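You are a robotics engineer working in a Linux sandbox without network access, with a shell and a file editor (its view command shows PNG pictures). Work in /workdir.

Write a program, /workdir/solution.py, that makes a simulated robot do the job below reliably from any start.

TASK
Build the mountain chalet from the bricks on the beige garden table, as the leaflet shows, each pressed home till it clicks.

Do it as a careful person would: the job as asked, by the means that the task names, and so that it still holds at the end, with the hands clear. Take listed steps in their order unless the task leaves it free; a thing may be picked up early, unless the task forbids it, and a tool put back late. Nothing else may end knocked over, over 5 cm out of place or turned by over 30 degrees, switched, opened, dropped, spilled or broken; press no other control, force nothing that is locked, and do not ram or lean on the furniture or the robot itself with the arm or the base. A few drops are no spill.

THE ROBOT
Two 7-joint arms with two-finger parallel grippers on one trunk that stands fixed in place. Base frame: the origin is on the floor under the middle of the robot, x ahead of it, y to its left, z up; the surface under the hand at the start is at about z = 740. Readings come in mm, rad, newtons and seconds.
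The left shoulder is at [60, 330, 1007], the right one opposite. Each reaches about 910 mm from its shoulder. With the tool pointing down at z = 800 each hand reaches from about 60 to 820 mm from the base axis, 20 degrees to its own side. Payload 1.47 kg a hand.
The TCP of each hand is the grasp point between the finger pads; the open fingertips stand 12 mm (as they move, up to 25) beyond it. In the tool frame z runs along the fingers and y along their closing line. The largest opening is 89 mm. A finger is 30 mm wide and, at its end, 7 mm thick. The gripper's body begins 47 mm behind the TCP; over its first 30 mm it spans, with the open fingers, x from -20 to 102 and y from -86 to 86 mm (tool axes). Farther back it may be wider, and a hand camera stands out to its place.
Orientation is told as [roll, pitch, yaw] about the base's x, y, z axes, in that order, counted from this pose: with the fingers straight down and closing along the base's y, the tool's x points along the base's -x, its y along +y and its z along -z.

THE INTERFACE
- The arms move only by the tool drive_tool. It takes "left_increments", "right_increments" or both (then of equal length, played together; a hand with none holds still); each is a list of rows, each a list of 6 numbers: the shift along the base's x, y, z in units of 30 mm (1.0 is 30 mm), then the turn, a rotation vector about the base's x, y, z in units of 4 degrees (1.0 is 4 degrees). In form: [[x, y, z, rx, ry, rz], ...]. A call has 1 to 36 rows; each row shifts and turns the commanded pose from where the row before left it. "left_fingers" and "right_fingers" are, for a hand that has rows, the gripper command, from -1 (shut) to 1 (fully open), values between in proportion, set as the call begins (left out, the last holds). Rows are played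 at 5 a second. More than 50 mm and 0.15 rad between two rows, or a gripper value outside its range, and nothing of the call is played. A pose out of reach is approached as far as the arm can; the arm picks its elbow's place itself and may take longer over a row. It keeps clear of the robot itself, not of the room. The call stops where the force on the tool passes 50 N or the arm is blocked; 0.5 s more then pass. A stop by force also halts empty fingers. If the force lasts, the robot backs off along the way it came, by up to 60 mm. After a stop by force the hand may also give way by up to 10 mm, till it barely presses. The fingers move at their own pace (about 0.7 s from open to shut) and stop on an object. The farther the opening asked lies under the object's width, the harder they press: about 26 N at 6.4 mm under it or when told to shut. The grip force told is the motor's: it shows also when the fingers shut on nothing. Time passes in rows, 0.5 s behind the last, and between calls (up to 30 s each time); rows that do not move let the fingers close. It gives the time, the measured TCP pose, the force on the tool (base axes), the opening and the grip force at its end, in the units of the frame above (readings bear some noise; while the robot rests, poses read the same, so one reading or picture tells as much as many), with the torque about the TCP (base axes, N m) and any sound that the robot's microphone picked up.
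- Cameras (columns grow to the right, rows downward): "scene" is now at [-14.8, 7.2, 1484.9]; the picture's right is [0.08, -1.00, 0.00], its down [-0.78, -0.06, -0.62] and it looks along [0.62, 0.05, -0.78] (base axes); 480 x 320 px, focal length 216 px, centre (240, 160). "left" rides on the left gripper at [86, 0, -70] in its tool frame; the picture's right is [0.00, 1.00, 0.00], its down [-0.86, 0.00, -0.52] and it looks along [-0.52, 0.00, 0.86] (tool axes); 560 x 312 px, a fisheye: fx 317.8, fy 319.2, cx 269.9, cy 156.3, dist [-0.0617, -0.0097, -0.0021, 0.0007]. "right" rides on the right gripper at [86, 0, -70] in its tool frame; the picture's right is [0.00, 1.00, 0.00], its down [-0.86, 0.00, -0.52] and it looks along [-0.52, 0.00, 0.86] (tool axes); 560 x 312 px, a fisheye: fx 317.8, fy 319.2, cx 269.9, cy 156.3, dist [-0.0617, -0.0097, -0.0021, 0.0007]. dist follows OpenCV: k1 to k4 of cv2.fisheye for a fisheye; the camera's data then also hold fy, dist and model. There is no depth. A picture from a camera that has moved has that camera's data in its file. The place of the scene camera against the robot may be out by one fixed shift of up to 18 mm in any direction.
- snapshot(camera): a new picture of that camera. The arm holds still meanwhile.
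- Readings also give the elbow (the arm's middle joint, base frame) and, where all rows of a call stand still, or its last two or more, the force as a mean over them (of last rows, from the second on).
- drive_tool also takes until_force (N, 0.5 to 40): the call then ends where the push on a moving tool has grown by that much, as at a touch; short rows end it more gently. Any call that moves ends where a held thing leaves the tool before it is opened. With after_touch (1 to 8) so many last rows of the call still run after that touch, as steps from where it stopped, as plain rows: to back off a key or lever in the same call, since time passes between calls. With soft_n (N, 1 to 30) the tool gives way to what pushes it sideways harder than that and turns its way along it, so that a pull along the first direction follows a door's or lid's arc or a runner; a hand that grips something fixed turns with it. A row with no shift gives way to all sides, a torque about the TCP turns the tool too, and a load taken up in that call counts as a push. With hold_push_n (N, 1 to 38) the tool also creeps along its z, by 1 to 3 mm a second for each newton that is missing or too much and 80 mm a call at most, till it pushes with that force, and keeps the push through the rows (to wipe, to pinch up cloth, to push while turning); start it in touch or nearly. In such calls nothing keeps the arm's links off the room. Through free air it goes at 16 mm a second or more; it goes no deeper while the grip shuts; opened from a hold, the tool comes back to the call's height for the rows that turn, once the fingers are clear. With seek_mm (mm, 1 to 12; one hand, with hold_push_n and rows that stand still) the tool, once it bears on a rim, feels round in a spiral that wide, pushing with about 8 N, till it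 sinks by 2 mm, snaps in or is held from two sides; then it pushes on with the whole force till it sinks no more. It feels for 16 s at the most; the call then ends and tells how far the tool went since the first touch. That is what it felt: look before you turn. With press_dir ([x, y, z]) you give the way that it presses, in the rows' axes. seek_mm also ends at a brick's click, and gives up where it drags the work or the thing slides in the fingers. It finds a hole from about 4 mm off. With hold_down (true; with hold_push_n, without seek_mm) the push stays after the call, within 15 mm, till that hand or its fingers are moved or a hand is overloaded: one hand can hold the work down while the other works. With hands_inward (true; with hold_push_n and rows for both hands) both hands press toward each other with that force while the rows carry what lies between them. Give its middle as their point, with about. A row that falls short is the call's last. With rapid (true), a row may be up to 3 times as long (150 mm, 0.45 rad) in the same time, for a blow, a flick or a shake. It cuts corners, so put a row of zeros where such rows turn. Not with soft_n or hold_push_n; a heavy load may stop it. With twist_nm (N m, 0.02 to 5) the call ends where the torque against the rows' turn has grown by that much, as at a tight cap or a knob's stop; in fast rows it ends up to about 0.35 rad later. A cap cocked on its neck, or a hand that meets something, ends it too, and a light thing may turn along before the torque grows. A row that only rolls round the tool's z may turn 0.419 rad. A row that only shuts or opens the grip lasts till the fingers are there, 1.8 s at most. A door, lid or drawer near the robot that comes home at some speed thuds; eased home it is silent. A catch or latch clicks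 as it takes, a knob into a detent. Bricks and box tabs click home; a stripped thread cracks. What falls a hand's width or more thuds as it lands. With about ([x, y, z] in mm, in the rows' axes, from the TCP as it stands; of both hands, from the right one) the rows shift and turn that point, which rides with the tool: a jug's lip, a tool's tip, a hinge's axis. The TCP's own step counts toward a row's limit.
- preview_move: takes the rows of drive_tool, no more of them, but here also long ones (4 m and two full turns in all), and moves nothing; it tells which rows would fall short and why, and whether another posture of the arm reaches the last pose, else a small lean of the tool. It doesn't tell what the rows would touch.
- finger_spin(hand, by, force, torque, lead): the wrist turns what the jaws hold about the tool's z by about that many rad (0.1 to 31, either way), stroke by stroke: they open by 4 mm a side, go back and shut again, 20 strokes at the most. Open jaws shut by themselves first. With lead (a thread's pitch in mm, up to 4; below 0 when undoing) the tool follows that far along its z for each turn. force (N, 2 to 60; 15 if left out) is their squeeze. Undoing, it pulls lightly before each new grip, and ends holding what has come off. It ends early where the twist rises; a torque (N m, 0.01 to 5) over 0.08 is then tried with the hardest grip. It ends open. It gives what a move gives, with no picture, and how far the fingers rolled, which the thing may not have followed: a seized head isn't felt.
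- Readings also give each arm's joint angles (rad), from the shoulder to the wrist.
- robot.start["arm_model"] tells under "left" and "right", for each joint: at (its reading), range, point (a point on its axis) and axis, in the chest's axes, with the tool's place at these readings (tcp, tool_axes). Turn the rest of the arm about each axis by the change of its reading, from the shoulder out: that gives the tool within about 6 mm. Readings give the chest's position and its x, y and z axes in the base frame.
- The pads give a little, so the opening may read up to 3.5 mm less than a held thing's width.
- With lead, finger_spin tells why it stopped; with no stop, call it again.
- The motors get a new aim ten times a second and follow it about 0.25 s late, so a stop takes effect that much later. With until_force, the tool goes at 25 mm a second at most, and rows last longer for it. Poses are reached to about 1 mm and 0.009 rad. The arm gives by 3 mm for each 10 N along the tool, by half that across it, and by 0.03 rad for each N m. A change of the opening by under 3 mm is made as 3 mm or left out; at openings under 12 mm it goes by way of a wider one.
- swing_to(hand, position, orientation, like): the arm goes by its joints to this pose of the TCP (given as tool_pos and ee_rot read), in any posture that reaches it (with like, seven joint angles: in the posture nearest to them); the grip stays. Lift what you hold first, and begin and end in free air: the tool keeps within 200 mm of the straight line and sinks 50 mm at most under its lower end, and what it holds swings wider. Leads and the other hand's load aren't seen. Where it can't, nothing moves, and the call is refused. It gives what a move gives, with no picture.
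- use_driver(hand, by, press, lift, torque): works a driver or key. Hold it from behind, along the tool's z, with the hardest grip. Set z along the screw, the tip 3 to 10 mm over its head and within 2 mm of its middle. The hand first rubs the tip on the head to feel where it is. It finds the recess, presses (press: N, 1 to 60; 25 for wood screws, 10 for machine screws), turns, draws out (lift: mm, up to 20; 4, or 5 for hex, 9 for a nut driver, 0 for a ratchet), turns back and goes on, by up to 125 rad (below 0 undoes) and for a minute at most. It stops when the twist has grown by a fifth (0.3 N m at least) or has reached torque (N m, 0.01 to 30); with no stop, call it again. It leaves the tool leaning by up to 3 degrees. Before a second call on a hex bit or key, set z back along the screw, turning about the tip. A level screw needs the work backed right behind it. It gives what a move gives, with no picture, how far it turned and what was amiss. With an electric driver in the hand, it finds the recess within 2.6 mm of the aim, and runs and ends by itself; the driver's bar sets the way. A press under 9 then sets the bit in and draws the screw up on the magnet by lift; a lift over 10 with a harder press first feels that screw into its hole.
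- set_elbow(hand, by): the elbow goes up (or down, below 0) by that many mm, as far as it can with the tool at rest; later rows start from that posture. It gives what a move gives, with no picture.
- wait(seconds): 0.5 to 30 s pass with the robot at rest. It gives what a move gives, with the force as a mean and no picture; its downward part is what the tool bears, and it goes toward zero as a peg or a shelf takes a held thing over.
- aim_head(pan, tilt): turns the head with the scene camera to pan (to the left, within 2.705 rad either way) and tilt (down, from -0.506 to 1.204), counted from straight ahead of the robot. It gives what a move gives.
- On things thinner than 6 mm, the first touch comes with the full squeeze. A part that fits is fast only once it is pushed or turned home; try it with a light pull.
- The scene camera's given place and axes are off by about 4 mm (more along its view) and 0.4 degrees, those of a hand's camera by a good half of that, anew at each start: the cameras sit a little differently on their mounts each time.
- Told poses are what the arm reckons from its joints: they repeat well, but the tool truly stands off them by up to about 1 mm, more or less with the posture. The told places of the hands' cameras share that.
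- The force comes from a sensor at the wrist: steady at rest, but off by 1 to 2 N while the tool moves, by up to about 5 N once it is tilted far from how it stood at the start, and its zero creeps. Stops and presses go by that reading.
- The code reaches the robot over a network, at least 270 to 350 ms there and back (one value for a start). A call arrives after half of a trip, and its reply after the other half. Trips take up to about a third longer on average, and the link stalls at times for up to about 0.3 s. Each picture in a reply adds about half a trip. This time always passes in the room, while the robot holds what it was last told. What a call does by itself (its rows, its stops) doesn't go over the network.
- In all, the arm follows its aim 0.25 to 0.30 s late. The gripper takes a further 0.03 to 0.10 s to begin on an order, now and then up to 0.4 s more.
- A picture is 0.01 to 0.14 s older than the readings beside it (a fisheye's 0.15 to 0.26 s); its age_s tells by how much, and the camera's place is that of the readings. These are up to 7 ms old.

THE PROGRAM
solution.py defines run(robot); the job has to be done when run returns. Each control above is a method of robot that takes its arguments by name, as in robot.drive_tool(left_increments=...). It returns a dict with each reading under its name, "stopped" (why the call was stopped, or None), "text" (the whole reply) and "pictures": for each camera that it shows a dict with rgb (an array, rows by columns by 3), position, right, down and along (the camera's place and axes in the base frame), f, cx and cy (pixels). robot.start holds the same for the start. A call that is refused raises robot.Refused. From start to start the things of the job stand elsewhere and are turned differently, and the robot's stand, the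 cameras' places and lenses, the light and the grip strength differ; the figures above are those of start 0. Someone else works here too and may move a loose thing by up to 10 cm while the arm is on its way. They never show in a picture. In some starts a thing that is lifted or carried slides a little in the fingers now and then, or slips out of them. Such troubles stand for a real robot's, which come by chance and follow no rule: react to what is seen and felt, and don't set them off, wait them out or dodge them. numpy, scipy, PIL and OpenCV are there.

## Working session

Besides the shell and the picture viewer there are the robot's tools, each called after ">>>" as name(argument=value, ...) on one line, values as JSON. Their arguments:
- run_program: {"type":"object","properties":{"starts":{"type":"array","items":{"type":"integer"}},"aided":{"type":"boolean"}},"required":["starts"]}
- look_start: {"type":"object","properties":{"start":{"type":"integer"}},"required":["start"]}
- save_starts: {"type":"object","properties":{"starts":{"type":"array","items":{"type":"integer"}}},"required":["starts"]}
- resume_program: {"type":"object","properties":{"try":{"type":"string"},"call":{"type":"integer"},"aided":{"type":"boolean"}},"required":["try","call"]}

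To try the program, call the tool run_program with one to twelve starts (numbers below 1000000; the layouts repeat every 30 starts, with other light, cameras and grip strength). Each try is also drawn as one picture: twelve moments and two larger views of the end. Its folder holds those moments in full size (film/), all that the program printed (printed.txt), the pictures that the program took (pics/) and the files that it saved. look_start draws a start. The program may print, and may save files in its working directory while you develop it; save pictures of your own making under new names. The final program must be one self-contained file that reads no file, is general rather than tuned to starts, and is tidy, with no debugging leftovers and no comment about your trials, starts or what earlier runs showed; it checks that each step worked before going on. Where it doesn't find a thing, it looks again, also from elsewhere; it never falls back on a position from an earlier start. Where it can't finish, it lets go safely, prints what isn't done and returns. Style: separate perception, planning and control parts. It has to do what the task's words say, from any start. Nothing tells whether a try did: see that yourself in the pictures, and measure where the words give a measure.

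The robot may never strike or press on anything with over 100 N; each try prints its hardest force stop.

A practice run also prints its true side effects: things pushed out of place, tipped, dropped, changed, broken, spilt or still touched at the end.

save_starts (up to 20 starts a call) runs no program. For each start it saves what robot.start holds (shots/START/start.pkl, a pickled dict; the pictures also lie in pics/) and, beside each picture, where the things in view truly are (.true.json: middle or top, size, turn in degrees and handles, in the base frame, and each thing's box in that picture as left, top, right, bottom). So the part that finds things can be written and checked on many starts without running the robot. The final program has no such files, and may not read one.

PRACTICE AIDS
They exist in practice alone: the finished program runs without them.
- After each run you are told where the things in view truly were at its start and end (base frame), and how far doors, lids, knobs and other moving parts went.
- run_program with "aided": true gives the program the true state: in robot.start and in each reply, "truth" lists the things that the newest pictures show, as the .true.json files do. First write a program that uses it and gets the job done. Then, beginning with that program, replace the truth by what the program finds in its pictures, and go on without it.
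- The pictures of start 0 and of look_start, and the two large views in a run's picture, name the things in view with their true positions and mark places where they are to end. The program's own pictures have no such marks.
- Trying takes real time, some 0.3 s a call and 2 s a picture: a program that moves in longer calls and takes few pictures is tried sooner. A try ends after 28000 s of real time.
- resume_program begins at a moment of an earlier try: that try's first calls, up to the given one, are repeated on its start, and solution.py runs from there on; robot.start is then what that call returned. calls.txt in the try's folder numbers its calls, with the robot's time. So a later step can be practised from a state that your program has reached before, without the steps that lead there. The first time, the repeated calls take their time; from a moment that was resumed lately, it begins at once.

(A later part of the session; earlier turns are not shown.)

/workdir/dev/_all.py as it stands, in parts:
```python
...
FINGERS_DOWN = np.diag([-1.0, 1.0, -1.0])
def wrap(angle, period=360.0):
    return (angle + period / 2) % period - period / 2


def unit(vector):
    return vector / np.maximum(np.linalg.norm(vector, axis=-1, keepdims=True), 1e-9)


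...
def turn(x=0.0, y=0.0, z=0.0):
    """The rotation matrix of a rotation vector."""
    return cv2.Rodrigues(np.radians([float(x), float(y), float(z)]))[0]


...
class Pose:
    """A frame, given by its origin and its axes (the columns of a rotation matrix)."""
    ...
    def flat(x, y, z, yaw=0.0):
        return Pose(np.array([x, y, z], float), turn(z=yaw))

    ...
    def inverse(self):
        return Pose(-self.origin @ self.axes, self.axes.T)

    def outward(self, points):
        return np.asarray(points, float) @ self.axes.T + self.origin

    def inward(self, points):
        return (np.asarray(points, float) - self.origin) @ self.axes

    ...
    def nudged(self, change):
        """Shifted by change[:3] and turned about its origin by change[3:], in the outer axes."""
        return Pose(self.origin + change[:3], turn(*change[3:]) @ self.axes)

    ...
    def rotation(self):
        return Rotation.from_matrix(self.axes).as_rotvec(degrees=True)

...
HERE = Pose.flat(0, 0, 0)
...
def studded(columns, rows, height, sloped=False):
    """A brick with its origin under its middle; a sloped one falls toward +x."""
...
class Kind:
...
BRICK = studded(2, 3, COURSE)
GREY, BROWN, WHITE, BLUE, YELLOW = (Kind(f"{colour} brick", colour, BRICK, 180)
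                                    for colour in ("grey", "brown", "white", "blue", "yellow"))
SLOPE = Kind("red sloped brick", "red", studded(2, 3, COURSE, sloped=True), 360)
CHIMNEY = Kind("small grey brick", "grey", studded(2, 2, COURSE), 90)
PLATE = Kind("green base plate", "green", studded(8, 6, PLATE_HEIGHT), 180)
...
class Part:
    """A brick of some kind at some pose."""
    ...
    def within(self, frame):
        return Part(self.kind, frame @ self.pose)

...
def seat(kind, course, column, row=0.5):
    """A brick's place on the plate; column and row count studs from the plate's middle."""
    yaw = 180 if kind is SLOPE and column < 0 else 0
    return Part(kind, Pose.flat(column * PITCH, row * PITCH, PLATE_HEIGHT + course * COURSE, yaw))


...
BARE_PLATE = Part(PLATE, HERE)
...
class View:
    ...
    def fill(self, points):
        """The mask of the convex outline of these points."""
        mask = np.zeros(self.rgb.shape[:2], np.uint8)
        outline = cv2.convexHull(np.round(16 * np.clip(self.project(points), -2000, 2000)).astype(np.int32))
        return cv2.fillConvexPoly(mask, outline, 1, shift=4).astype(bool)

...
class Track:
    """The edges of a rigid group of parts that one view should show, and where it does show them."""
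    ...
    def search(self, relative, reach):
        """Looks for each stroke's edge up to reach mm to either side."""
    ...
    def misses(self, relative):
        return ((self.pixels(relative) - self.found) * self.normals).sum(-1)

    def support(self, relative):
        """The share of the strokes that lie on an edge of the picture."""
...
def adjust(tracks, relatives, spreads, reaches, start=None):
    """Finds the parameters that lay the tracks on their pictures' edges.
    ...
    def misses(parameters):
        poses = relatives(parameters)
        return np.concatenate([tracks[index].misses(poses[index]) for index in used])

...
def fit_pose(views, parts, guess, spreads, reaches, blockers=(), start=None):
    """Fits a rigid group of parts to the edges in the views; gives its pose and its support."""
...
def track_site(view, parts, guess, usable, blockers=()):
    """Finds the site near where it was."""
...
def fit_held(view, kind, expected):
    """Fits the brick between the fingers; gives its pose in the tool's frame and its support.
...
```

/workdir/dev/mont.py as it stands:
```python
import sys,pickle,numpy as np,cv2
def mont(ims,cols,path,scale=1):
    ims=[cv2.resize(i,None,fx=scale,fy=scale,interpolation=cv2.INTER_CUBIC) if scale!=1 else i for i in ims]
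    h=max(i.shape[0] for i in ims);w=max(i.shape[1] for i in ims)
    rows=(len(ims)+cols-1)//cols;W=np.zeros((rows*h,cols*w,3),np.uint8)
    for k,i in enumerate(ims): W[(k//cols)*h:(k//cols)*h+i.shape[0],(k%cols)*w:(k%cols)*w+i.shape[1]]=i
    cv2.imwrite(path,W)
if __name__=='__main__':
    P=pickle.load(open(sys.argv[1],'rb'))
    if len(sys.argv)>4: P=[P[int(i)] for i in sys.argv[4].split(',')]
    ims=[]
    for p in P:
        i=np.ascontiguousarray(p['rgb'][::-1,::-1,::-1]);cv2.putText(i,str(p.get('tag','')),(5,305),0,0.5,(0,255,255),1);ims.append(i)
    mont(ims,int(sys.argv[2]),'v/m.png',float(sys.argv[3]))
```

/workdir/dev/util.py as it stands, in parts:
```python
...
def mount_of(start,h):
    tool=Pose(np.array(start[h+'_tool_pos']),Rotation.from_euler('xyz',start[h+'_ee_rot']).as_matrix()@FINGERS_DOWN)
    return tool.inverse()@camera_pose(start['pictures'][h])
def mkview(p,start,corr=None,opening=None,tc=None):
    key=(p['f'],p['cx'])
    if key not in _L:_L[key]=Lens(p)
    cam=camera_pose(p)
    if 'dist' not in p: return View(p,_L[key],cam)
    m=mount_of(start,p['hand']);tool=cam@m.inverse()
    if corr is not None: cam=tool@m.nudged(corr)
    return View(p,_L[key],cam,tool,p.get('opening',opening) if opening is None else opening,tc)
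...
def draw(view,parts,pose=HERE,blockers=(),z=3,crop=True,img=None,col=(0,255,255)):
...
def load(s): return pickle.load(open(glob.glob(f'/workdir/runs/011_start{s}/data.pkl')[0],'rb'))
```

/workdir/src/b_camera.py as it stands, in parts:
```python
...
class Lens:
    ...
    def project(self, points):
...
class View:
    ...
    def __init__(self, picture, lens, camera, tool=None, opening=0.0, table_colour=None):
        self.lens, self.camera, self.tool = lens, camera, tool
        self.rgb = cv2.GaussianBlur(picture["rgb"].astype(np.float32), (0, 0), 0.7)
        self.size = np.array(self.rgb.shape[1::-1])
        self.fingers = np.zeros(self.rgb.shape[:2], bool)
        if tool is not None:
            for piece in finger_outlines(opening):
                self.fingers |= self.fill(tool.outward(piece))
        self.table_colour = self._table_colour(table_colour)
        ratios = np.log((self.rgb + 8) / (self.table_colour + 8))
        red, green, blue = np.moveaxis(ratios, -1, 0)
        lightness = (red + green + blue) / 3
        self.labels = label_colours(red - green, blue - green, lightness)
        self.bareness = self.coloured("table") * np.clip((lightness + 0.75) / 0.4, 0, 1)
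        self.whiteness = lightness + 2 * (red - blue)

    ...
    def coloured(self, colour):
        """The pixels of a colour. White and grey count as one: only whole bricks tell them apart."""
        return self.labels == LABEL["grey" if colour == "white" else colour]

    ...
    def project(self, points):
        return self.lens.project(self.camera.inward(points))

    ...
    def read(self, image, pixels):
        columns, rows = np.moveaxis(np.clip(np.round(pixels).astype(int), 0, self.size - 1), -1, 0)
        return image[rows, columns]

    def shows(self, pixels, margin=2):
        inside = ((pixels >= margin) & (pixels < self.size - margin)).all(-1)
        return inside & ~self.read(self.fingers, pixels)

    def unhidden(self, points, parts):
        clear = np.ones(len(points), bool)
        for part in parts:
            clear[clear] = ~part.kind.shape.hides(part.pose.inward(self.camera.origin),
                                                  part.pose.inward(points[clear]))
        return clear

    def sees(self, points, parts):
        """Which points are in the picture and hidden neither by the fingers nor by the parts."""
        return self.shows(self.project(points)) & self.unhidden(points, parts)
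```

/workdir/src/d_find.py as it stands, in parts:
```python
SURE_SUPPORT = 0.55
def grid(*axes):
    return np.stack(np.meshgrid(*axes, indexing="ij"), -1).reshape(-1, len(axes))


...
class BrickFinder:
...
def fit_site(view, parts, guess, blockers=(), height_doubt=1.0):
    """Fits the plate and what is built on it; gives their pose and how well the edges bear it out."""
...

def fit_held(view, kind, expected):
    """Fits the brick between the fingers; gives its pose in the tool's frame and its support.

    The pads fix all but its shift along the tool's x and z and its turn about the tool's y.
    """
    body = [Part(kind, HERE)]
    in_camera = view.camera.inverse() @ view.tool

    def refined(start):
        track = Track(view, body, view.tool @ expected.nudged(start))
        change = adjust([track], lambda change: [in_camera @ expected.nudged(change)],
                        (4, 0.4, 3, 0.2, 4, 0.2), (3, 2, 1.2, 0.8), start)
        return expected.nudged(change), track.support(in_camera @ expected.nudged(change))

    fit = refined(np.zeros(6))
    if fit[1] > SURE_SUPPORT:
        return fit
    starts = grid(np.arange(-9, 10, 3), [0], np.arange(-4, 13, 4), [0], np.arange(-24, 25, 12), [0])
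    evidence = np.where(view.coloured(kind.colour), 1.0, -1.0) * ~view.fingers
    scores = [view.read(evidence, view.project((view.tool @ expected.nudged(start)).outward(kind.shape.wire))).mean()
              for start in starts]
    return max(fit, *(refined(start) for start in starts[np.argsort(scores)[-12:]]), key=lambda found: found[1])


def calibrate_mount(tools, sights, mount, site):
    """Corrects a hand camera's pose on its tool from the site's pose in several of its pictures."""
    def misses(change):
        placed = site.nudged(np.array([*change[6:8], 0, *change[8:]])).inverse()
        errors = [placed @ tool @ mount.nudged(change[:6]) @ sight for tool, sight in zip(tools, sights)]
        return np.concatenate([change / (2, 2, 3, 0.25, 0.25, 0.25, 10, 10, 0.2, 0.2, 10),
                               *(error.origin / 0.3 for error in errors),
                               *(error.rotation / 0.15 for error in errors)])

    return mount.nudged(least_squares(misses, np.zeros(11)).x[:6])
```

```bash
cd /workdir && cat > dev/t11.py <<'E'
from util import *
P=pickle.load(open('/workdir/runs/010_start0/pics.pkl','rb'));st=pickle.load(open('/workdir/shots/0/start.pkl','rb'))
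seats=[seat(BROWN,0,0),seat(BLUE,0,-2),seat(YELLOW,0,2),seat(SLOPE,1,-3),seat(BROWN,1,-1),seat(SLOPE,1,3)]
site=Pose.flat(604,-111,740,277);ims=[];tc=mkview(dict(st['pictures']['right'],hand='right'),st,opening=88).table_colour
corr=np.zeros(6)
for k in range(5):
    parts=[BARE_PLATE]+seats[:k];kind=seats[k].kind
    exp=Pose(np.array([0,0,30.6]),FINGERS_DOWN)
    for j in range(1,7):
        p=P[7*k+j];v=mkview(p,st,corr,opening=47.5 if j<6 else 57.5,tc=tc);t0=time.time();o=f"{k} {p['tag']:8s}"
        bl=[];us=~v.fingers
        if j<6:
            h,su=fit_held(v,kind,exp);o+=f' held {h.origin} {(h@exp.inverse()).rotation} {su:.2f}';bl=[Part(kind,v.tool@h)];us=us&~v.fill(bl[0].hull)
        else: parts=parts+[seats[k]]
        if j>1:
            site,su=track_site(v,parts,site,us,bl);o+=f' site {site.origin} {site.rotation[:0]}{site.yaw:.2f} tilt{site.tilt:.2f} {su:.2f}'
            if j<6: e=(site@seats[k].pose).inverse()@bl[0].pose;o+=f' rel {e.origin} {wrap(e.yaw,180):.2f}'
        print(o,round(time.time()-t0,1))
        if k in(1,3,4) and j in(3,5):
            im=draw(v,parts,site,bl,z=2,crop=False);im=draw(v,[Part(kind,HERE)],bl[0].pose,z=2,crop=False,img=im,col=(255,255,0));ims.append(im[::-1,::-1][:,200:950])
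mont(ims,3,'/workdir/v/m.png',0.85)
E
cd dev && python3 t11.py
```

```text
0 grip     held [-1.12 -0.92 34.63] [-0.07  0.1  -0.02] 0.51 0.1
0 over     held [-1.27 -1.02 34.73] [-0.1  -0.22 -0.01] 0.59 site [ 602.43 -111.61  736.57] []-83.36 tilt0.03 0.81 rel [ 1.1  -8.42 49.14] 0.23 0.0
0 hover    held [-1.1  -0.97 34.58] [-0.09 -0.25 -0.01] 0.57 site [ 602.48 -111.64  736.37] []-83.35 tilt0.10 0.82 rel [ 1.03  0.24 33.57] 0.20 0.0
0 low      held [-1.21 -1.14 34.78] [-0.1   0.   -0.01] 0.72 site [ 602.35 -111.83  736.05] []-83.36 tilt0.16 0.81 rel [0.95 0.16 7.99] 0.21 0.1
0 pressed  held [-0.78 -0.96 30.99] [-0.08 -0.1  -0.01] 0.69 site [ 603.72 -109.22  741.44] []-83.19 tilt0.07 0.22 rel [ 2.1   2.99 -5.27] -0.01 0.1
0 after    site [ 606.16 -110.94  736.42] []-83.13 tilt0.11 0.75 0.0
1 grip     held [-0.62 -0.62 33.4 ] [-0.06 -1.94  0.  ] 0.46 0.1
1 over     held [-0.62 -0.99 34.08] [-0.09 -0.67 -0.01] 0.55 site [ 606.25 -110.84  736.88] []-83.16 tilt0.07 0.80 rel [ 32.72 -11.31  50.11] 0.39 0.1
1 hover    held [-0.86 -1.08 34.53] [-0.1  -0.09 -0.  ] 0.64 site [ 606.42 -110.56  736.97] []-83.11 tilt0.12 0.64 rel [-2.    0.56 33.41] 0.34 0.1
1 low      held [-0.86 -1.   34.64] [-0.09  0.15 -0.  ] 0.61 site [ 606.36 -111.1   736.23] []-83.17 tilt0.08 0.68 rel [0.46 1.08 8.54] 0.38 0.1
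1 pressed  held [-0.98 -1.06 31.39] [-0.08 -0.04 -0.02] 0.73 site [ 606.59 -112.67  739.85] []-82.60 tilt0.04 0.28 rel [-1.65  4.98  0.32] -0.18 0.1
1 after    site [ 609.58 -109.83  739.88] []-84.89 tilt0.20 0.25 0.1
2 grip     held [-0.11 -0.77 34.81] [-0.07 -0.38  0.01] 0.47 0.1
2 over     held [ 0.13 -0.7  34.67] [-0.07 -0.07  0.01] 0.53 site [ 610.82 -109.58  737.04] []-82.84 tilt0.05 0.63 rel [-30.35 -15.86  49.9 ] -0.58 0.1
2 hover    held [-0.   -0.86 34.82] [-0.08 -0.05 -0.  ] 0.59 site [ 610.97 -109.61  736.61] []-82.76 tilt0.37 0.75 rel [ 2.66  0.69 34.46] -0.27 0.1
2 low      held [-5.6  -0.01 27.78] [ 0.    3.52 -0.01] 0.25 site [ 610.84 -109.54  736.37] []-82.79 tilt0.25 0.72 rel [ 5.54  1.76 15.77] -0.24 0.1
2 pressed  held [ 3.64 -0.5  31.68] [-0.04  1.53 -0.  ] 0.46 site [ 613.97 -108.8   736.55] []-82.89 tilt0.23 0.75 rel [-3.59  1.2   2.87] -0.10 0.1
2 after    site [ 614.16 -108.09  736.53] []-82.90 tilt0.44 0.76 0.0
3 grip     held [ 1.25 -0.17 30.07] [-0.01 -1.33 -0.01] 0.57 0.0
3 over     held [ 1.61 -0.15 29.6 ] [-0.01 -2.08 -0.01] 0.66 site [ 616.53 -106.71  736.65] []-82.81 tilt0.11 0.72 rel [-53.13  21.67  55.19] -0.17 0.0
3 hover    held [ 1.18 -0.17 30.03] [-0.02 -2.31 -0.01] 0.65 site [ 616.49 -106.61  736.77] []-82.92 tilt0.38 0.66 rel [-3.29  1.42 39.18] -0.07 0.0
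3 low      held [ 1.57 -0.12 29.66] [-0.   -2.38 -0.01] 0.62 site [ 616.6  -106.54  736.28] []-82.90 tilt0.29 0.75 rel [-4.2   1.27 14.22] -0.08 0.0
3 pressed  held [ 0.52 -0.07 30.57] [-0.01 -0.98 -0.  ] 0.63 site [ 619.23 -106.76  736.2 ] []-83.15 tilt0.28 0.78 rel [-1.37  1.42  4.39] 0.09 0.0
3 after    site [ 618.94 -107.02  736.5 ] []-83.07 tilt0.34 0.71 0.0
4 grip     held [-2.07 -1.1  35.09] [-0.11 -0.97 -0.01] 0.62 0.0
4 over     held [-1.54 -0.96 34.89] [-0.1  -0.15 -0.01] 0.54 site [ 615.88 -107.62  738.06] []-83.09 tilt0.23 0.62 rel [ 19.58 -20.64  49.63] -0.04 0.1
4 hover    held [-1.12 -0.85 33.83] [-0.08 -1.18 -0.  ] 0.51 site [ 616.62 -107.84  737.86] []-82.78 tilt0.50 0.61 rel [ 4.68  0.92 34.92] -0.21 0.1
4 low      held [-0.95  0.06 31.08] [ 0.02 -3.39 -0.02] 0.36 site [ 616.86 -108.01  737.21] []-82.60 tilt0.54 0.58 rel [ 1.25  1.95 12.86] -0.43 0.1
4 pressed  held [-0.55 -0.86 29.47] [-0.06  0.78 -0.02] 0.62 site [ 618.67 -111.55  739.95] []-83.87 tilt0.25 0.28 rel [-3.98  3.82  1.73] 0.88 0.1
4 after    site [ 619.32 -106.84  736.92] []-83.30 tilt0.20 0.51 0.1
```

View /workdir/v/m.png

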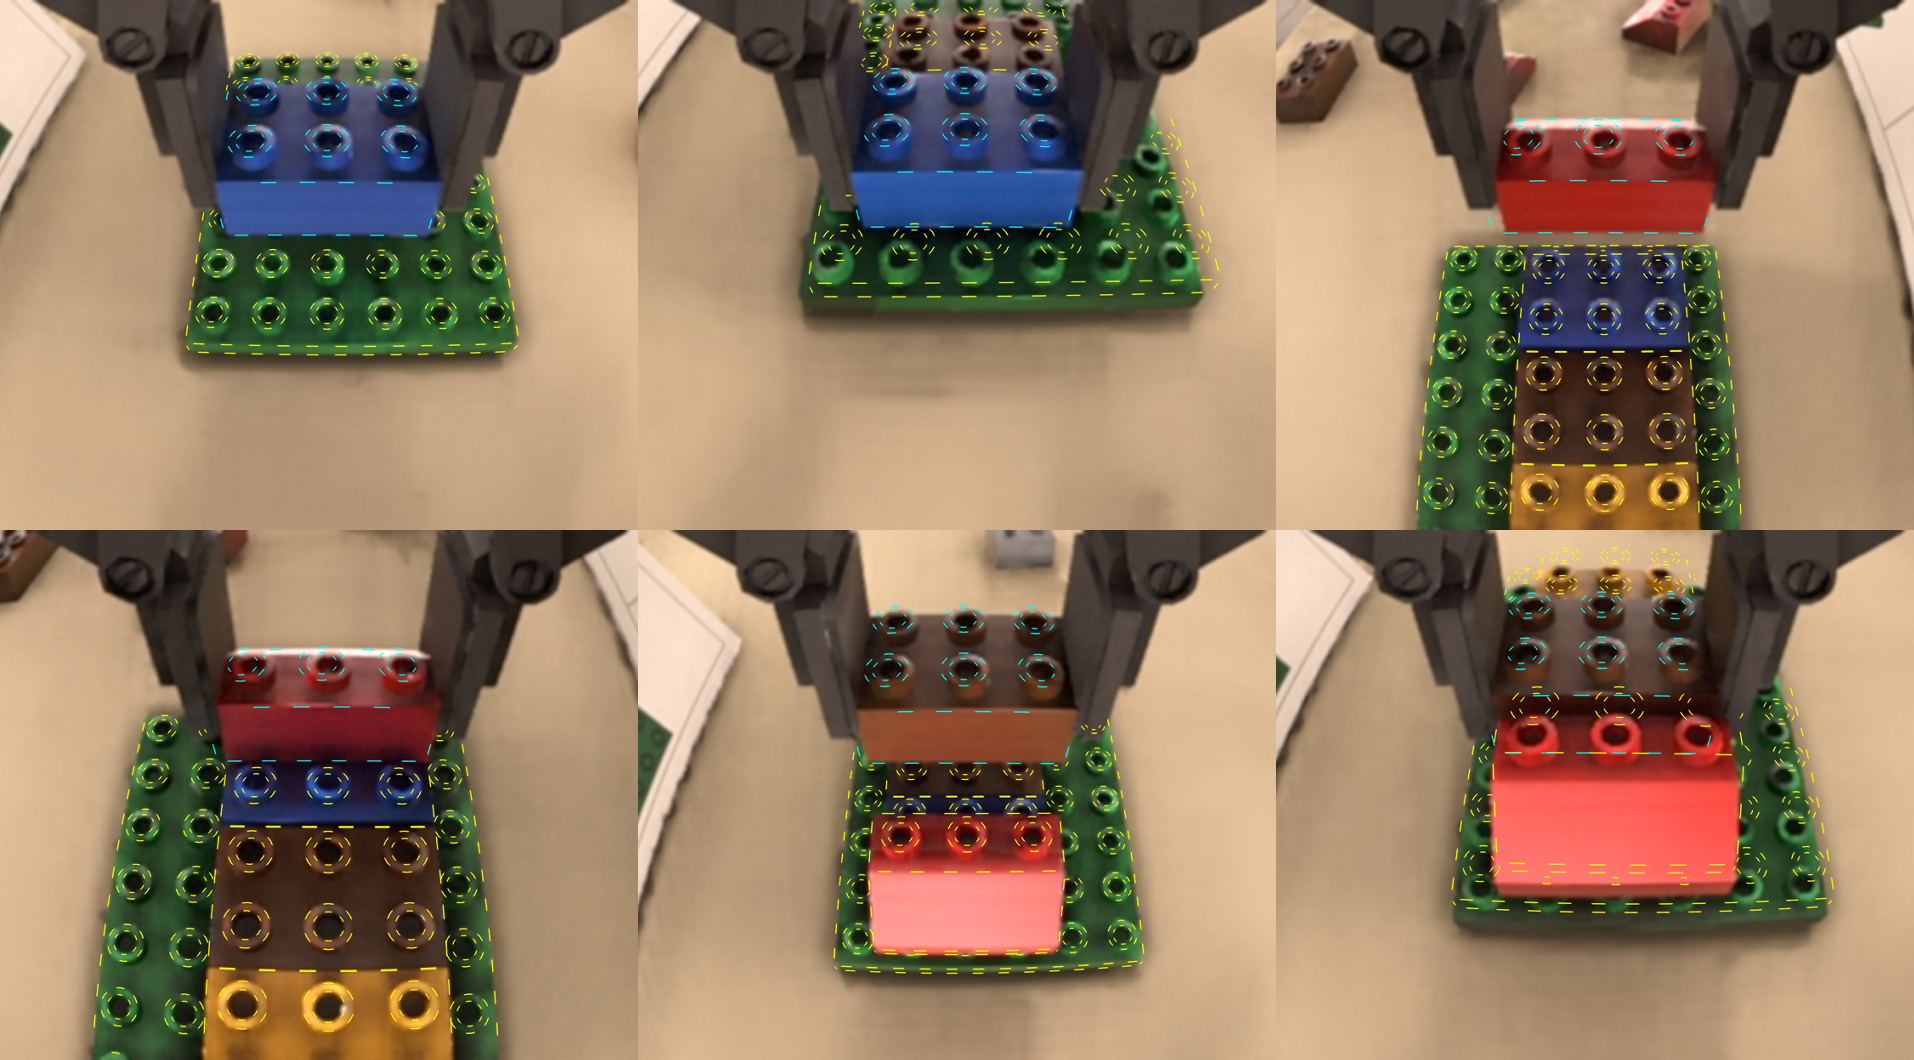

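```bash
cd /workdir && python3 - <<'E'
s=open('/workdir/src/b_camera.py').read()
s=s.replace('''        self.lens, self.camera, self.tool = lens, camera, tool
''','''        self.lens, self.camera, self.tool, self.opening = lens, camera, tool, opening
''')
s=s.replace('''    def shows(self, pixels, margin=2):
        inside = ((pixels >= margin) & (pixels < self.size - margin)).all(-1)
        return inside & ~self.read(self.fingers, pixels)
''','''    def frames(self, pixels):
        return ((pixels >= 2) & (pixels < self.size - 2)).all(-1)

    def shows(self, pixels):
        return self.frames(pixels) & ~self.read(self.fingers, pixels)
''')
s=s.replace('''        return self.shows(self.project(points)) & self.unhidden(points, parts)
''','''        pixels = self.project(points)
        in_tool = self.tool.inward(points)
        between_pads = (abs(in_tool[:, 1]) < self.opening / 2 + 1.5) & (in_tool[:, 2] < 40)
        return (self.shows(pixels) | self.frames(pixels) & between_pads) & self.unhidden(points, parts)
''')
open('/workdir/src/b_camera.py','w').write(s)
s=open('/workdir/src/d_find.py').read()
a=s.index('    def refined(start):');b=s.index('def calibrate_mount')
s=s[:a]+'''    def refined(start):
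        track = Track(view, body, view.tool @ expected.nudged(start), blockers)
        change = adjust([track], lambda change: [in_camera @ expected.nudged(change)],
                        (4, 0.4, 3, 0.2, 4, 0.2), (3, 2, 1.2, 0.8), start)
        return expected.nudged(change), track.support(in_camera @ expected.nudged(change))

    def coverage(start):
        wire = (view.tool @ expected.nudged(start)).outward(kind.shape.wire)
        return view.read(own, view.project(wire)).mean()

    sight = unit(expected.origin - view.tool.inward(view.camera.origin))
    fits = [refined(np.array([*depth * sight, 0, 0, 0])) for depth in (0, -3, 3)]
    if max(support for _, support in fits) < SURE_SUPPORT:
        own = view.coloured(kind.colour)
        starts = grid(np.arange(-12, 13, 3), [0], np.arange(-4, 17, 4), [0], np.arange(-36, 37, 9), [0])
        fits += [refined(start) for start in sorted(starts, key=coverage)[-25:]]
    return max(fits, key=lambda found: found[1])


'''+s[b:]
s=s.replace('def fit_held(view, kind, expected):','def fit_held(view, kind, expected, blockers=()):')
open('/workdir/src/d_find.py','w').write(s)
s=open('/workdir/dev/t11.py').read()
s=s.replace("corr=np.zeros(6)\n","""m=mount_of(st,'right');T=[];Sg=[]
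for i,k in((23,3),(24,3),(27,3),(20,3)):
    v=mkview(P[i],st,opening=47.5,tc=tc);bl=[Part(SLOPE,v.tool@Pose(np.array([0,0,33]),FINGERS_DOWN))] if i in(23,24) else []
    if i in (23,20,24):
        ps,su=fit_site(v,[BARE_PLATE]+seats[:3],Pose.flat(615,-107.5,740,277),bl,5);T.append(v.tool);Sg.append(v.camera.inverse()@ps)
m2=calibrate_mount(T,Sg,m,Pose.flat(615,-107.5,740,277));corr=np.r_[m2.origin-m.origin,Pose(m.origin,m2.axes@m.axes.T).rotation];print(corr)
""").replace("h,su=fit_held(v,kind,exp)","h,su=fit_held(v,kind,exp,[q.within(site) for q in parts] if j>2 else [])").replace("{site.rotation[:0]}","")
open('/workdir/dev/t11.py','w').write(s)
E
cd dev && python3 t11.py
```

```text
[ 1.41  1.32 -3.87  0.05 -0.21 -0.07]
0 grip     held [-0.78 -0.22 31.27] [ 0.    0.06 -0.03] 0.75 0.0
0 over     held [-0.58 -0.18 31.04] [-0.    0.01 -0.03] 0.72 site [ 603.68 -110.8   740.02] -83.28 tilt0.09 0.84 rel [ 1.   -8.9  49.37] 0.17 0.0
0 hover    held [-0.44 -0.17 30.88] [-0.01 -0.07 -0.02] 0.72 site [ 603.71 -110.72  740.01] -83.28 tilt0.07 0.84 rel [ 1.08 -0.31 33.64] 0.14 0.0
0 low      held [-0.42 -0.17 30.82] [-0.01 -0.13 -0.02] 0.81 site [ 603.55 -110.75  739.93] -83.31 tilt0.06 0.82 rel [ 1.1  -0.2   8.08] 0.17 0.0
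0 pressed  held [-1.21 -0.18 28.02] [-0.01 -0.49 -0.01] 0.82 site [ 607.53 -110.21  739.84] -83.07 tilt0.07 0.84 rel [ 1.13  0.11 -0.71] -0.14 0.0
0 after    site [ 607.37 -110.22  740.01] -83.09 tilt0.05 0.77 0.0
1 grip     held [-0.94 -0.15 31.47] [-0.01 -0.06 -0.02] 0.71 0.0
1 over     held [-0.38 -0.22 30.97] [-0.03  0.08  0.  ] 0.73 site [ 607.5 -110.   740.3] -83.08 tilt0.08 0.82 rel [ 33.01 -11.9   49.79] 0.29 0.0
1 hover    held [-0.27 -0.24 30.95] [-0.03  0.25  0.  ] 0.79 site [ 607.56 -110.28  739.96] -83.12 tilt0.06 0.72 rel [-2.33  0.22 34.11] 0.35 0.0
1 low      held [-0.28 -0.25 30.95] [-0.03  0.21  0.  ] 0.81 site [ 607.61 -110.29  740.06] -83.08 tilt0.09 0.72 rel [0.59 0.52 8.5 ] 0.29 0.0
1 pressed  held [-0.48 -0.15 27.76] [ 0.04 -0.13 -0.06] 0.83 site [ 610.28 -109.53  740.15] -83.21 tilt0.15 0.72 rel [0.42 1.47 3.7 ] 0.47 0.0
1 after    site [ 612.2  -108.97  739.92] -82.76 tilt0.06 0.63 0.0
2 grip     held [ 0.23 -0.29 31.52] [-0.02 -0.07 -0.02] 0.75 0.0
2 over     held [ 0.51 -0.26 31.49] [-0.01  0.34 -0.03] 0.79 site [ 612.17 -108.85  740.31] -82.67 tilt0.11 0.65 rel [-30.28 -16.78  49.83] -0.70 0.1
2 hover    held [ 0.53 -0.25 31.45] [-0.01  0.34 -0.03] 0.82 site [ 612.1  -108.75  740.34] -82.69 tilt0.17 0.75 rel [ 3.   -0.02 34.  ] -0.31 0.1
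2 low      held [ 0.16 -0.26 31.7 ] [-0.02  0.07 -0.02] 0.81 site [ 611.97 -108.51  740.22] -82.75 tilt0.12 0.74 rel [0.69 0.23 7.97] -0.28 0.1
2 pressed  held [ 0.06 -0.19 31.09] [ 0.   -0.94 -0.02] 0.77 site [ 615.08 -107.73  740.44] -82.85 tilt0.11 0.76 rel [ 0.92  0.22 -0.46] -0.14 0.1
2 after    site [ 615.33 -107.26  740.27] -82.83 tilt0.20 0.77 0.0
3 grip     held [-1.8  -0.14 32.43] [ 0.01  0.87 -0.03] 0.67 0.0
3 over     held [-1.55 -0.12 32.18] [ 0.01  0.28 -0.02] 0.77 site [ 615.44 -107.29  739.76] -82.79 tilt0.06 0.76 rel [-49.62  20.46  49.53] -0.18 0.1
3 hover    held [-1.77 -0.14 32.38] [ 0.    0.15 -0.02] 0.80 site [ 615.26 -107.29  739.98] -82.79 tilt0.04 0.68 rel [ 0.57  0.13 33.39] -0.17 0.1
3 low      held [-1.4  -0.12 32.06] [ 0.    0.15 -0.02] 0.79 site [ 615.44 -107.52  740.  ] -82.83 tilt0.09 0.75 rel [-0.25 -0.04  7.97] -0.12 0.1
3 pressed  held [-0.72 -0.18 30.37] [-0.02  1.45 -0.  ] 0.76 site [ 618.03 -107.8   739.97] -83.07 tilt0.09 0.78 rel [ 0.86 -0.07  0.65] 0.00 0.1
3 after    site [ 617.74 -107.79  739.78] -83.01 tilt0.09 0.73 0.0
4 grip     held [-2.05 -0.26 32.1 ] [-0.02 -0.72 -0.01] 0.75 0.0
4 over     held [-2.17 -0.2  32.33] [-0.02 -0.27 -0.  ] 0.72 site [ 617.43 -107.65  740.17] -82.99 tilt0.13 0.69 rel [ 19.87 -21.25  50.12] -0.15 0.1
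4 hover    held [-2.08 -0.18 32.43] [-0.02  0.07 -0.  ] 0.72 site [ 617.51 -107.84  739.97] -82.96 tilt0.18 0.68 rel [ 5.13  0.63 34.13] -0.04 0.1
4 low      held [-2.13 -0.2  32.5 ] [-0.02  0.09 -0.  ] 0.78 site [ 617.68 -107.88  739.88] -82.81 tilt0.60 0.66 rel [2.4  0.64 8.8 ] -0.23 0.1
4 pressed  held [-1.96 -0.09 27.04] [ 0.03 -0.47 -0.05] 0.75 site [ 620.62 -106.53  740.11] -83.20 tilt0.10 0.70 rel [2.37 2.35 4.  ] 0.23 0.2
4 after    site [ 620.5  -106.37  739.96] -83.14 tilt0.14 0.58 0.0
```

View /workdir/v/m.png

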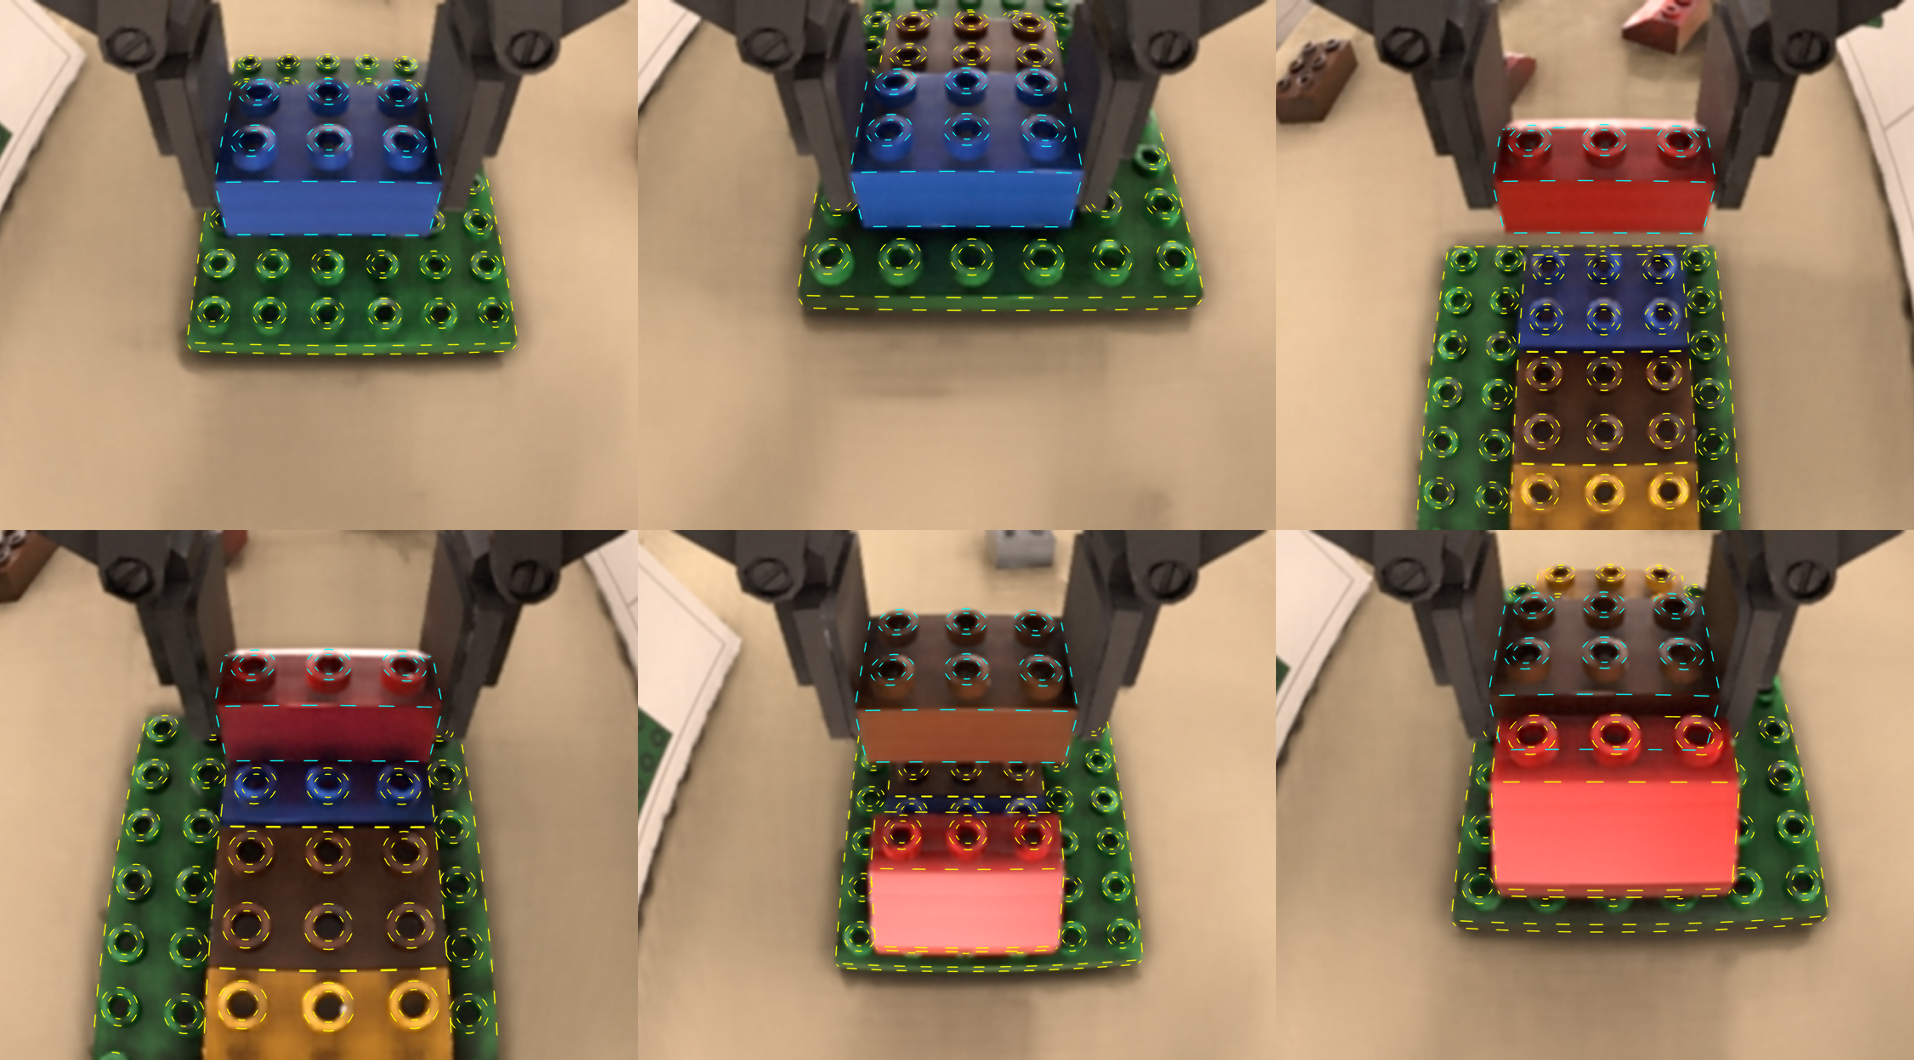

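```bash
cd /workdir && cat > dev/t12.py <<'E'
from util import *
P=pickle.load(open('/workdir/runs/010_start0/pics.pkl','rb'));st=pickle.load(open('/workdir/shots/0/start.pkl','rb'))
tc=mkview(dict(st['pictures']['right'],hand='right'),st,opening=88).table_colour;corr=np.array([1.41,1.32,-3.87,0.05,-0.21,-0.07]);ims=[]
for i,kind in((3,BROWN),(17,YELLOW),(24,SLOPE),(38,SLOPE)):
    v=mkview(P[i],st,corr,opening=47.5,tc=tc);exp=Pose(np.array([0,0,30.6]),FINGERS_DOWN@turn(z=180 if i==38 else 0))
    h,su=fit_held(v,kind,exp);print(h.origin,su);pose=v.tool@h
    v.rgb=P[i]['rgb'].astype(np.float32)
    im=draw(v,[Part(kind,HERE)],pose,z=6,crop=False,col=(255,255,0));c=(v.project(pose.outward([0,0,12]))*6).astype(int)
    ims.append(im[c[1]-300:c[1]+300,c[0]-430:c[0]+430][::-1,::-1])
mont(ims,2,'/workdir/v/m.png',1)
E
cd dev && python3 t12.py
```

```text
[-0.43 -0.18 30.86] 0.7231071111267485
[ 0.52 -0.26 31.46] 0.8145091471332782
[-1.72 -0.15 32.33] 0.802795104827033
[ 0.4  -0.11 31.42] 0.7876382032076158
```

View /workdir/v/m.png

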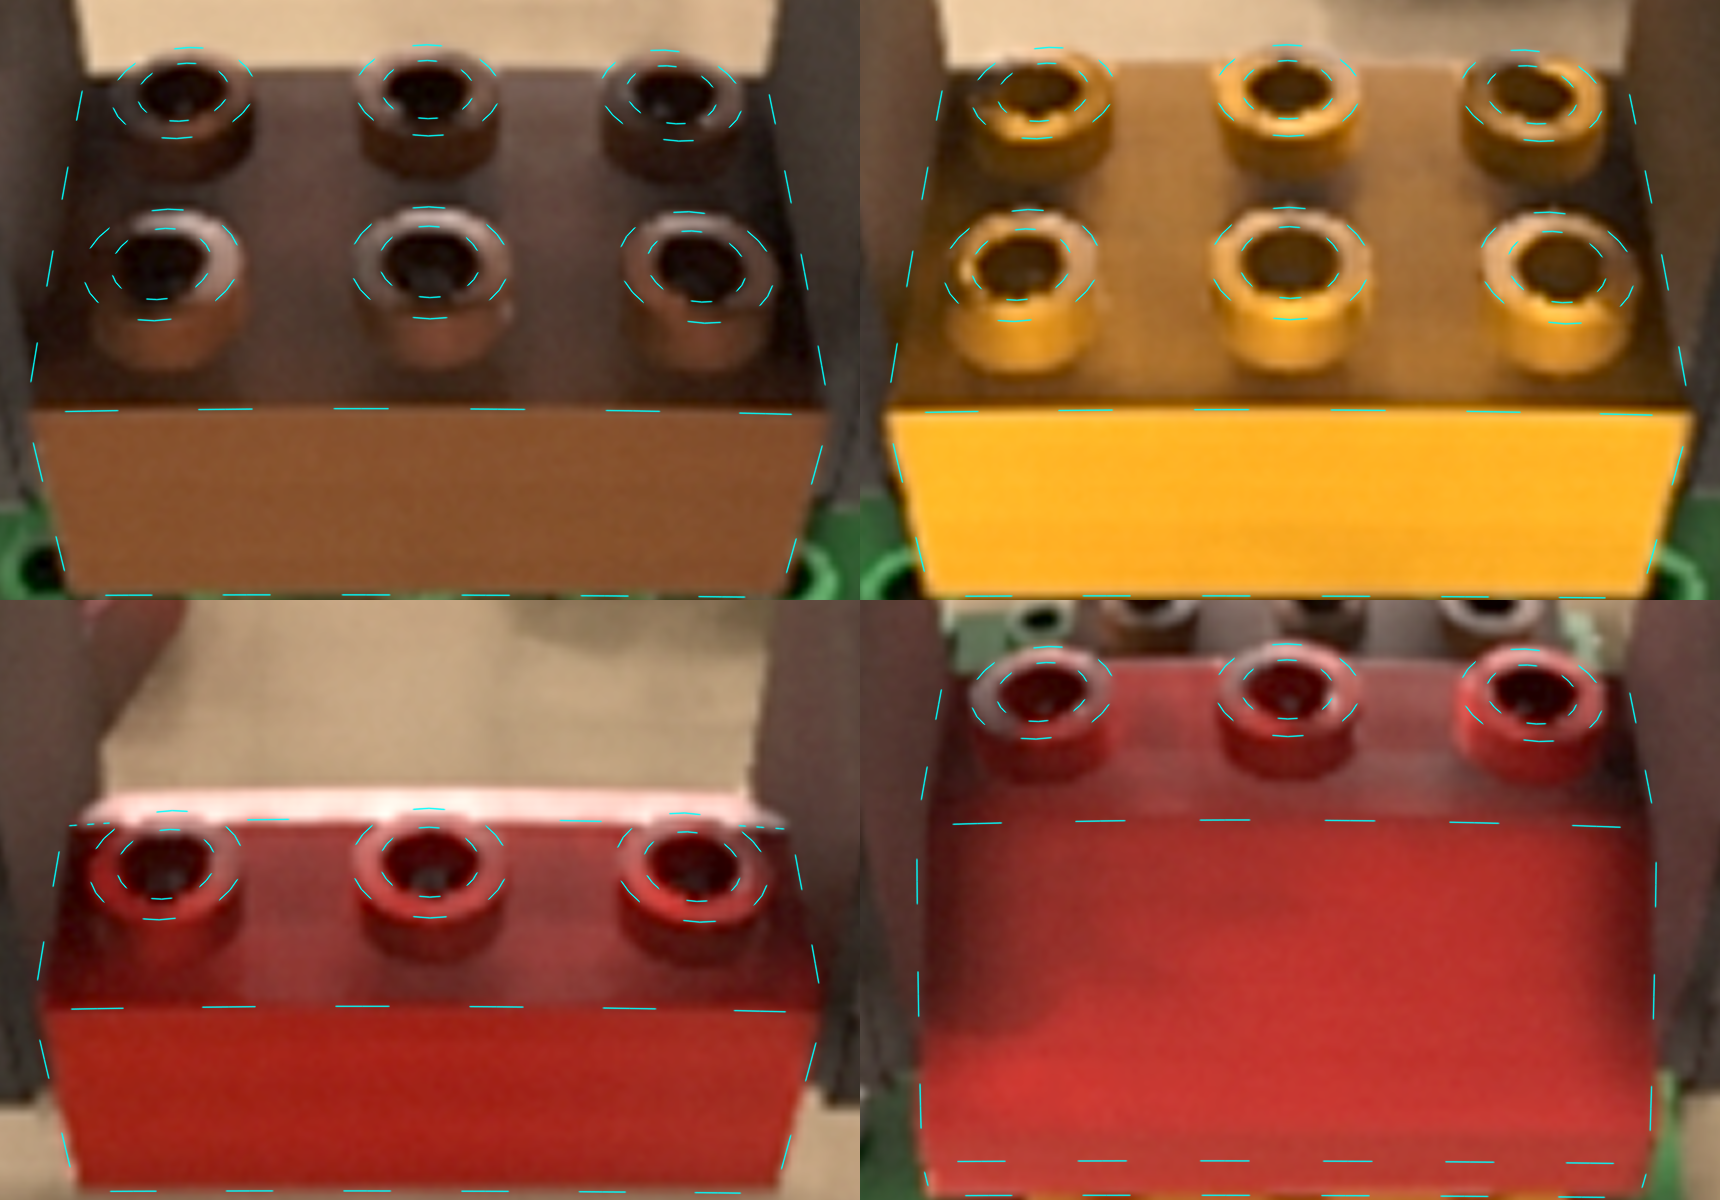

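```bash
cd /workdir && cat > dev/t13.py <<'E'
from util import *
import _all as A
P=pickle.load(open('/workdir/runs/010_start0/pics.pkl','rb'));st=pickle.load(open('/workdir/shots/0/start.pkl','rb'))
tc=mkview(dict(st['pictures']['right'],hand='right'),st,opening=88).table_colour;corr=np.array([1.41,1.32,-3.87,0.05,-0.21,-0.07])
C=pickle.load(open('calib.pkl','rb'));items=[]
for k,kind in enumerate((BROWN,BLUE,YELLOW,SLOPE,BROWN,SLOPE)):
    for j in(2,3):
        v=mkview(P[7*k+j],st,corr,opening=47.5,tc=tc);h,su=fit_held(v,kind,Pose(np.array([0,0,30.6]),FINGERS_DOWN@turn(z=180 if k==5 else 0)));items.append((v,kind,v.tool@h,'held'))
for s in(31,33,35,37,56):
    D=load(s)
    for i in range(5,len(D['pics'])):
        p=D['pics'][i]
        if p['hand']!=C[s][0]: continue
        v=mkview(p,D['start'],C[s][1][:6])
        for t in map(part_of,D['things']):
            if np.linalg.norm(t.middle-v.camera.origin)<215 and v.shows(v.project(t.hull)).all():
                ps,su=fit_pose([v],[Part(t.kind,HERE)],t.pose,(3,3,1,.3,.3,3),(3,2,1))
                if su>.55: items.append((v,t.kind,ps,'plate' if t.kind is PLATE else 'close'))
print(len(items))
def ev(only=None):
    sh={BRICK:A.studded(2,3,A.COURSE),SLOPE.shape:A.studded(2,3,A.COURSE,True),PLATE.shape:A.studded(8,6,A.PLATE_HEIGHT),CHIMNEY.shape:A.studded(2,2,A.COURSE)};o={}
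    for v,k,ps,tag in items:
        if only and k is not only: continue
        b=[Part(Kind('','',sh[k.shape],0),HERE)];p2,su=fit_pose([v],b,ps,(3,3,3,1,1,3),(2,1,.7))
        tr=Track(v,b,p2);rel=v.camera.inverse()@p2;tr.search(rel,1.);m=tr.misses(rel)/tr.scale
        o.setdefault(tag,[]).append((np.mean(tr.weights*np.exp(-.5*(m/.2)**2)),p2.origin[2]-740 if tag!='held' else 30.6-v.tool.inward(p2.origin)[2]))
    return ' '.join(f'{t} {np.mean(x,0)[0]:.3f} dz{np.mean(x,0)[1]:+.2f}±{np.std(x,0)[1]:.2f}' for t,x in o.items())
for name,vals,best,only in eval(sys.argv[1]):
    for x in vals: setattr(A,name,x);print(name,x,ev(only))
    setattr(A,name,best)
E
cd dev && python3 t13.py "[('SLOPE_LIP',(4,5,6,6.5,7,7.5,8,9),6.5,SLOPE),('STUD_HEIGHT',(3.4,3.6,3.8,4.0,4.2,4.4),3.9,None),('HOLE_RADIUS',(2.5,2.7,2.9,3.1),2.8,None),('STUD_RADIUS',(4.4,4.6,4.8,5.0),4.7,None),('PLAY',(0,.1,.2,.3,.4),.2,None)]"
```

```text
51
SLOPE_LIP 4 held 0.646 dz-1.35±0.66 close 0.514 dz-0.13±0.71
SLOPE_LIP 5 held 0.608 dz-1.55±0.85 close 0.534 dz-0.13±0.75
SLOPE_LIP 6 held 0.569 dz-1.26±0.53 close 0.580 dz-0.17±0.85
SLOPE_LIP 6.5 held 0.611 dz-0.99±0.22 close 0.605 dz-0.27±0.85
SLOPE_LIP 7 held 0.655 dz-1.23±0.37 close 0.596 dz-0.40±0.85
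SLOPE_LIP 7.5 held 0.659 dz-1.41±0.63 close 0.561 dz-0.47±0.71
SLOPE_LIP 8 held 0.616 dz-1.49±0.75 close 0.538 dz-0.47±0.65
SLOPE_LIP 9 held 0.584 dz-1.44±0.68 close 0.520 dz-0.43±0.68
STUD_HEIGHT 3.4 held 0.521 dz+0.14±0.73 plate 0.550 dz+0.87±0.21 close 0.542 dz+0.00±0.85
STUD_HEIGHT 3.6 held 0.557 dz+0.05±0.68 plate 0.558 dz+0.65±0.21 close 0.557 dz-0.07±0.86
STUD_HEIGHT 3.8 held 0.583 dz-0.17±0.63 plate 0.566 dz+0.44±0.21 close 0.569 dz-0.14±0.86
STUD_HEIGHT 4.0 held 0.602 dz-0.48±0.58 plate 0.574 dz+0.26±0.22 close 0.572 dz-0.20±0.85
STUD_HEIGHT 4.2 held 0.606 dz-0.79±0.54 plate 0.579 dz+0.09±0.22 close 0.571 dz-0.26±0.84
STUD_HEIGHT 4.4 held 0.596 dz-1.14±0.51 plate 0.579 dz-0.06±0.22 close 0.563 dz-0.31±0.83
HOLE_RADIUS 2.5 held 0.488 dz-0.54±0.68 plate 0.595 dz+0.46±0.24 close 0.612 dz+0.08±0.79
HOLE_RADIUS 2.7 held 0.576 dz-0.31±0.63 plate 0.680 dz+0.51±0.22 close 0.657 dz+0.08±0.84
HOLE_RADIUS 2.9 held 0.613 dz-0.25±0.61 plate 0.634 dz+0.44±0.21 close 0.614 dz-0.08±0.87
HOLE_RADIUS 3.1 held 0.552 dz-0.47±0.64 plate 0.504 dz+0.26±0.22 close 0.528 dz-0.23±0.84
STUD_RADIUS 4.4 held 0.588 dz-0.19±0.68 plate 0.547 dz+0.35±0.25 close 0.558 dz-0.09±0.85
STUD_RADIUS 4.6 held 0.624 dz-0.19±0.62 plate 0.663 dz+0.48±0.21 close 0.627 dz+0.01±0.87
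STUD_RADIUS 4.8 held 0.582 dz-0.29±0.61 plate 0.646 dz+0.46±0.22 close 0.641 dz-0.03±0.85
STUD_RADIUS 5.0 held 0.519 dz-0.32±0.66 plate 0.526 dz+0.32±0.23 close 0.586 dz-0.16±0.82
PLAY 0 held 0.605 dz-0.39±0.62 plate 0.661 dz+0.48±0.20 close 0.622 dz-0.30±0.84
PLAY 0.1 held 0.609 dz-0.24±0.62 plate 0.675 dz+0.50±0.21 close 0.644 dz+0.01±0.87
PLAY 0.2 held 0.607 dz-0.08±0.65 plate 0.686 dz+0.54±0.21 close 0.656 dz+0.35±0.88
PLAY 0.3 held 0.603 dz+0.09±0.69 plate 0.693 dz+0.60±0.21 close 0.653 dz+0.67±0.89
PLAY 0.4 held 0.591 dz+0.23±0.74 plate 0.693 dz+0.67±0.22 close 0.638 dz+0.98±0.83
```

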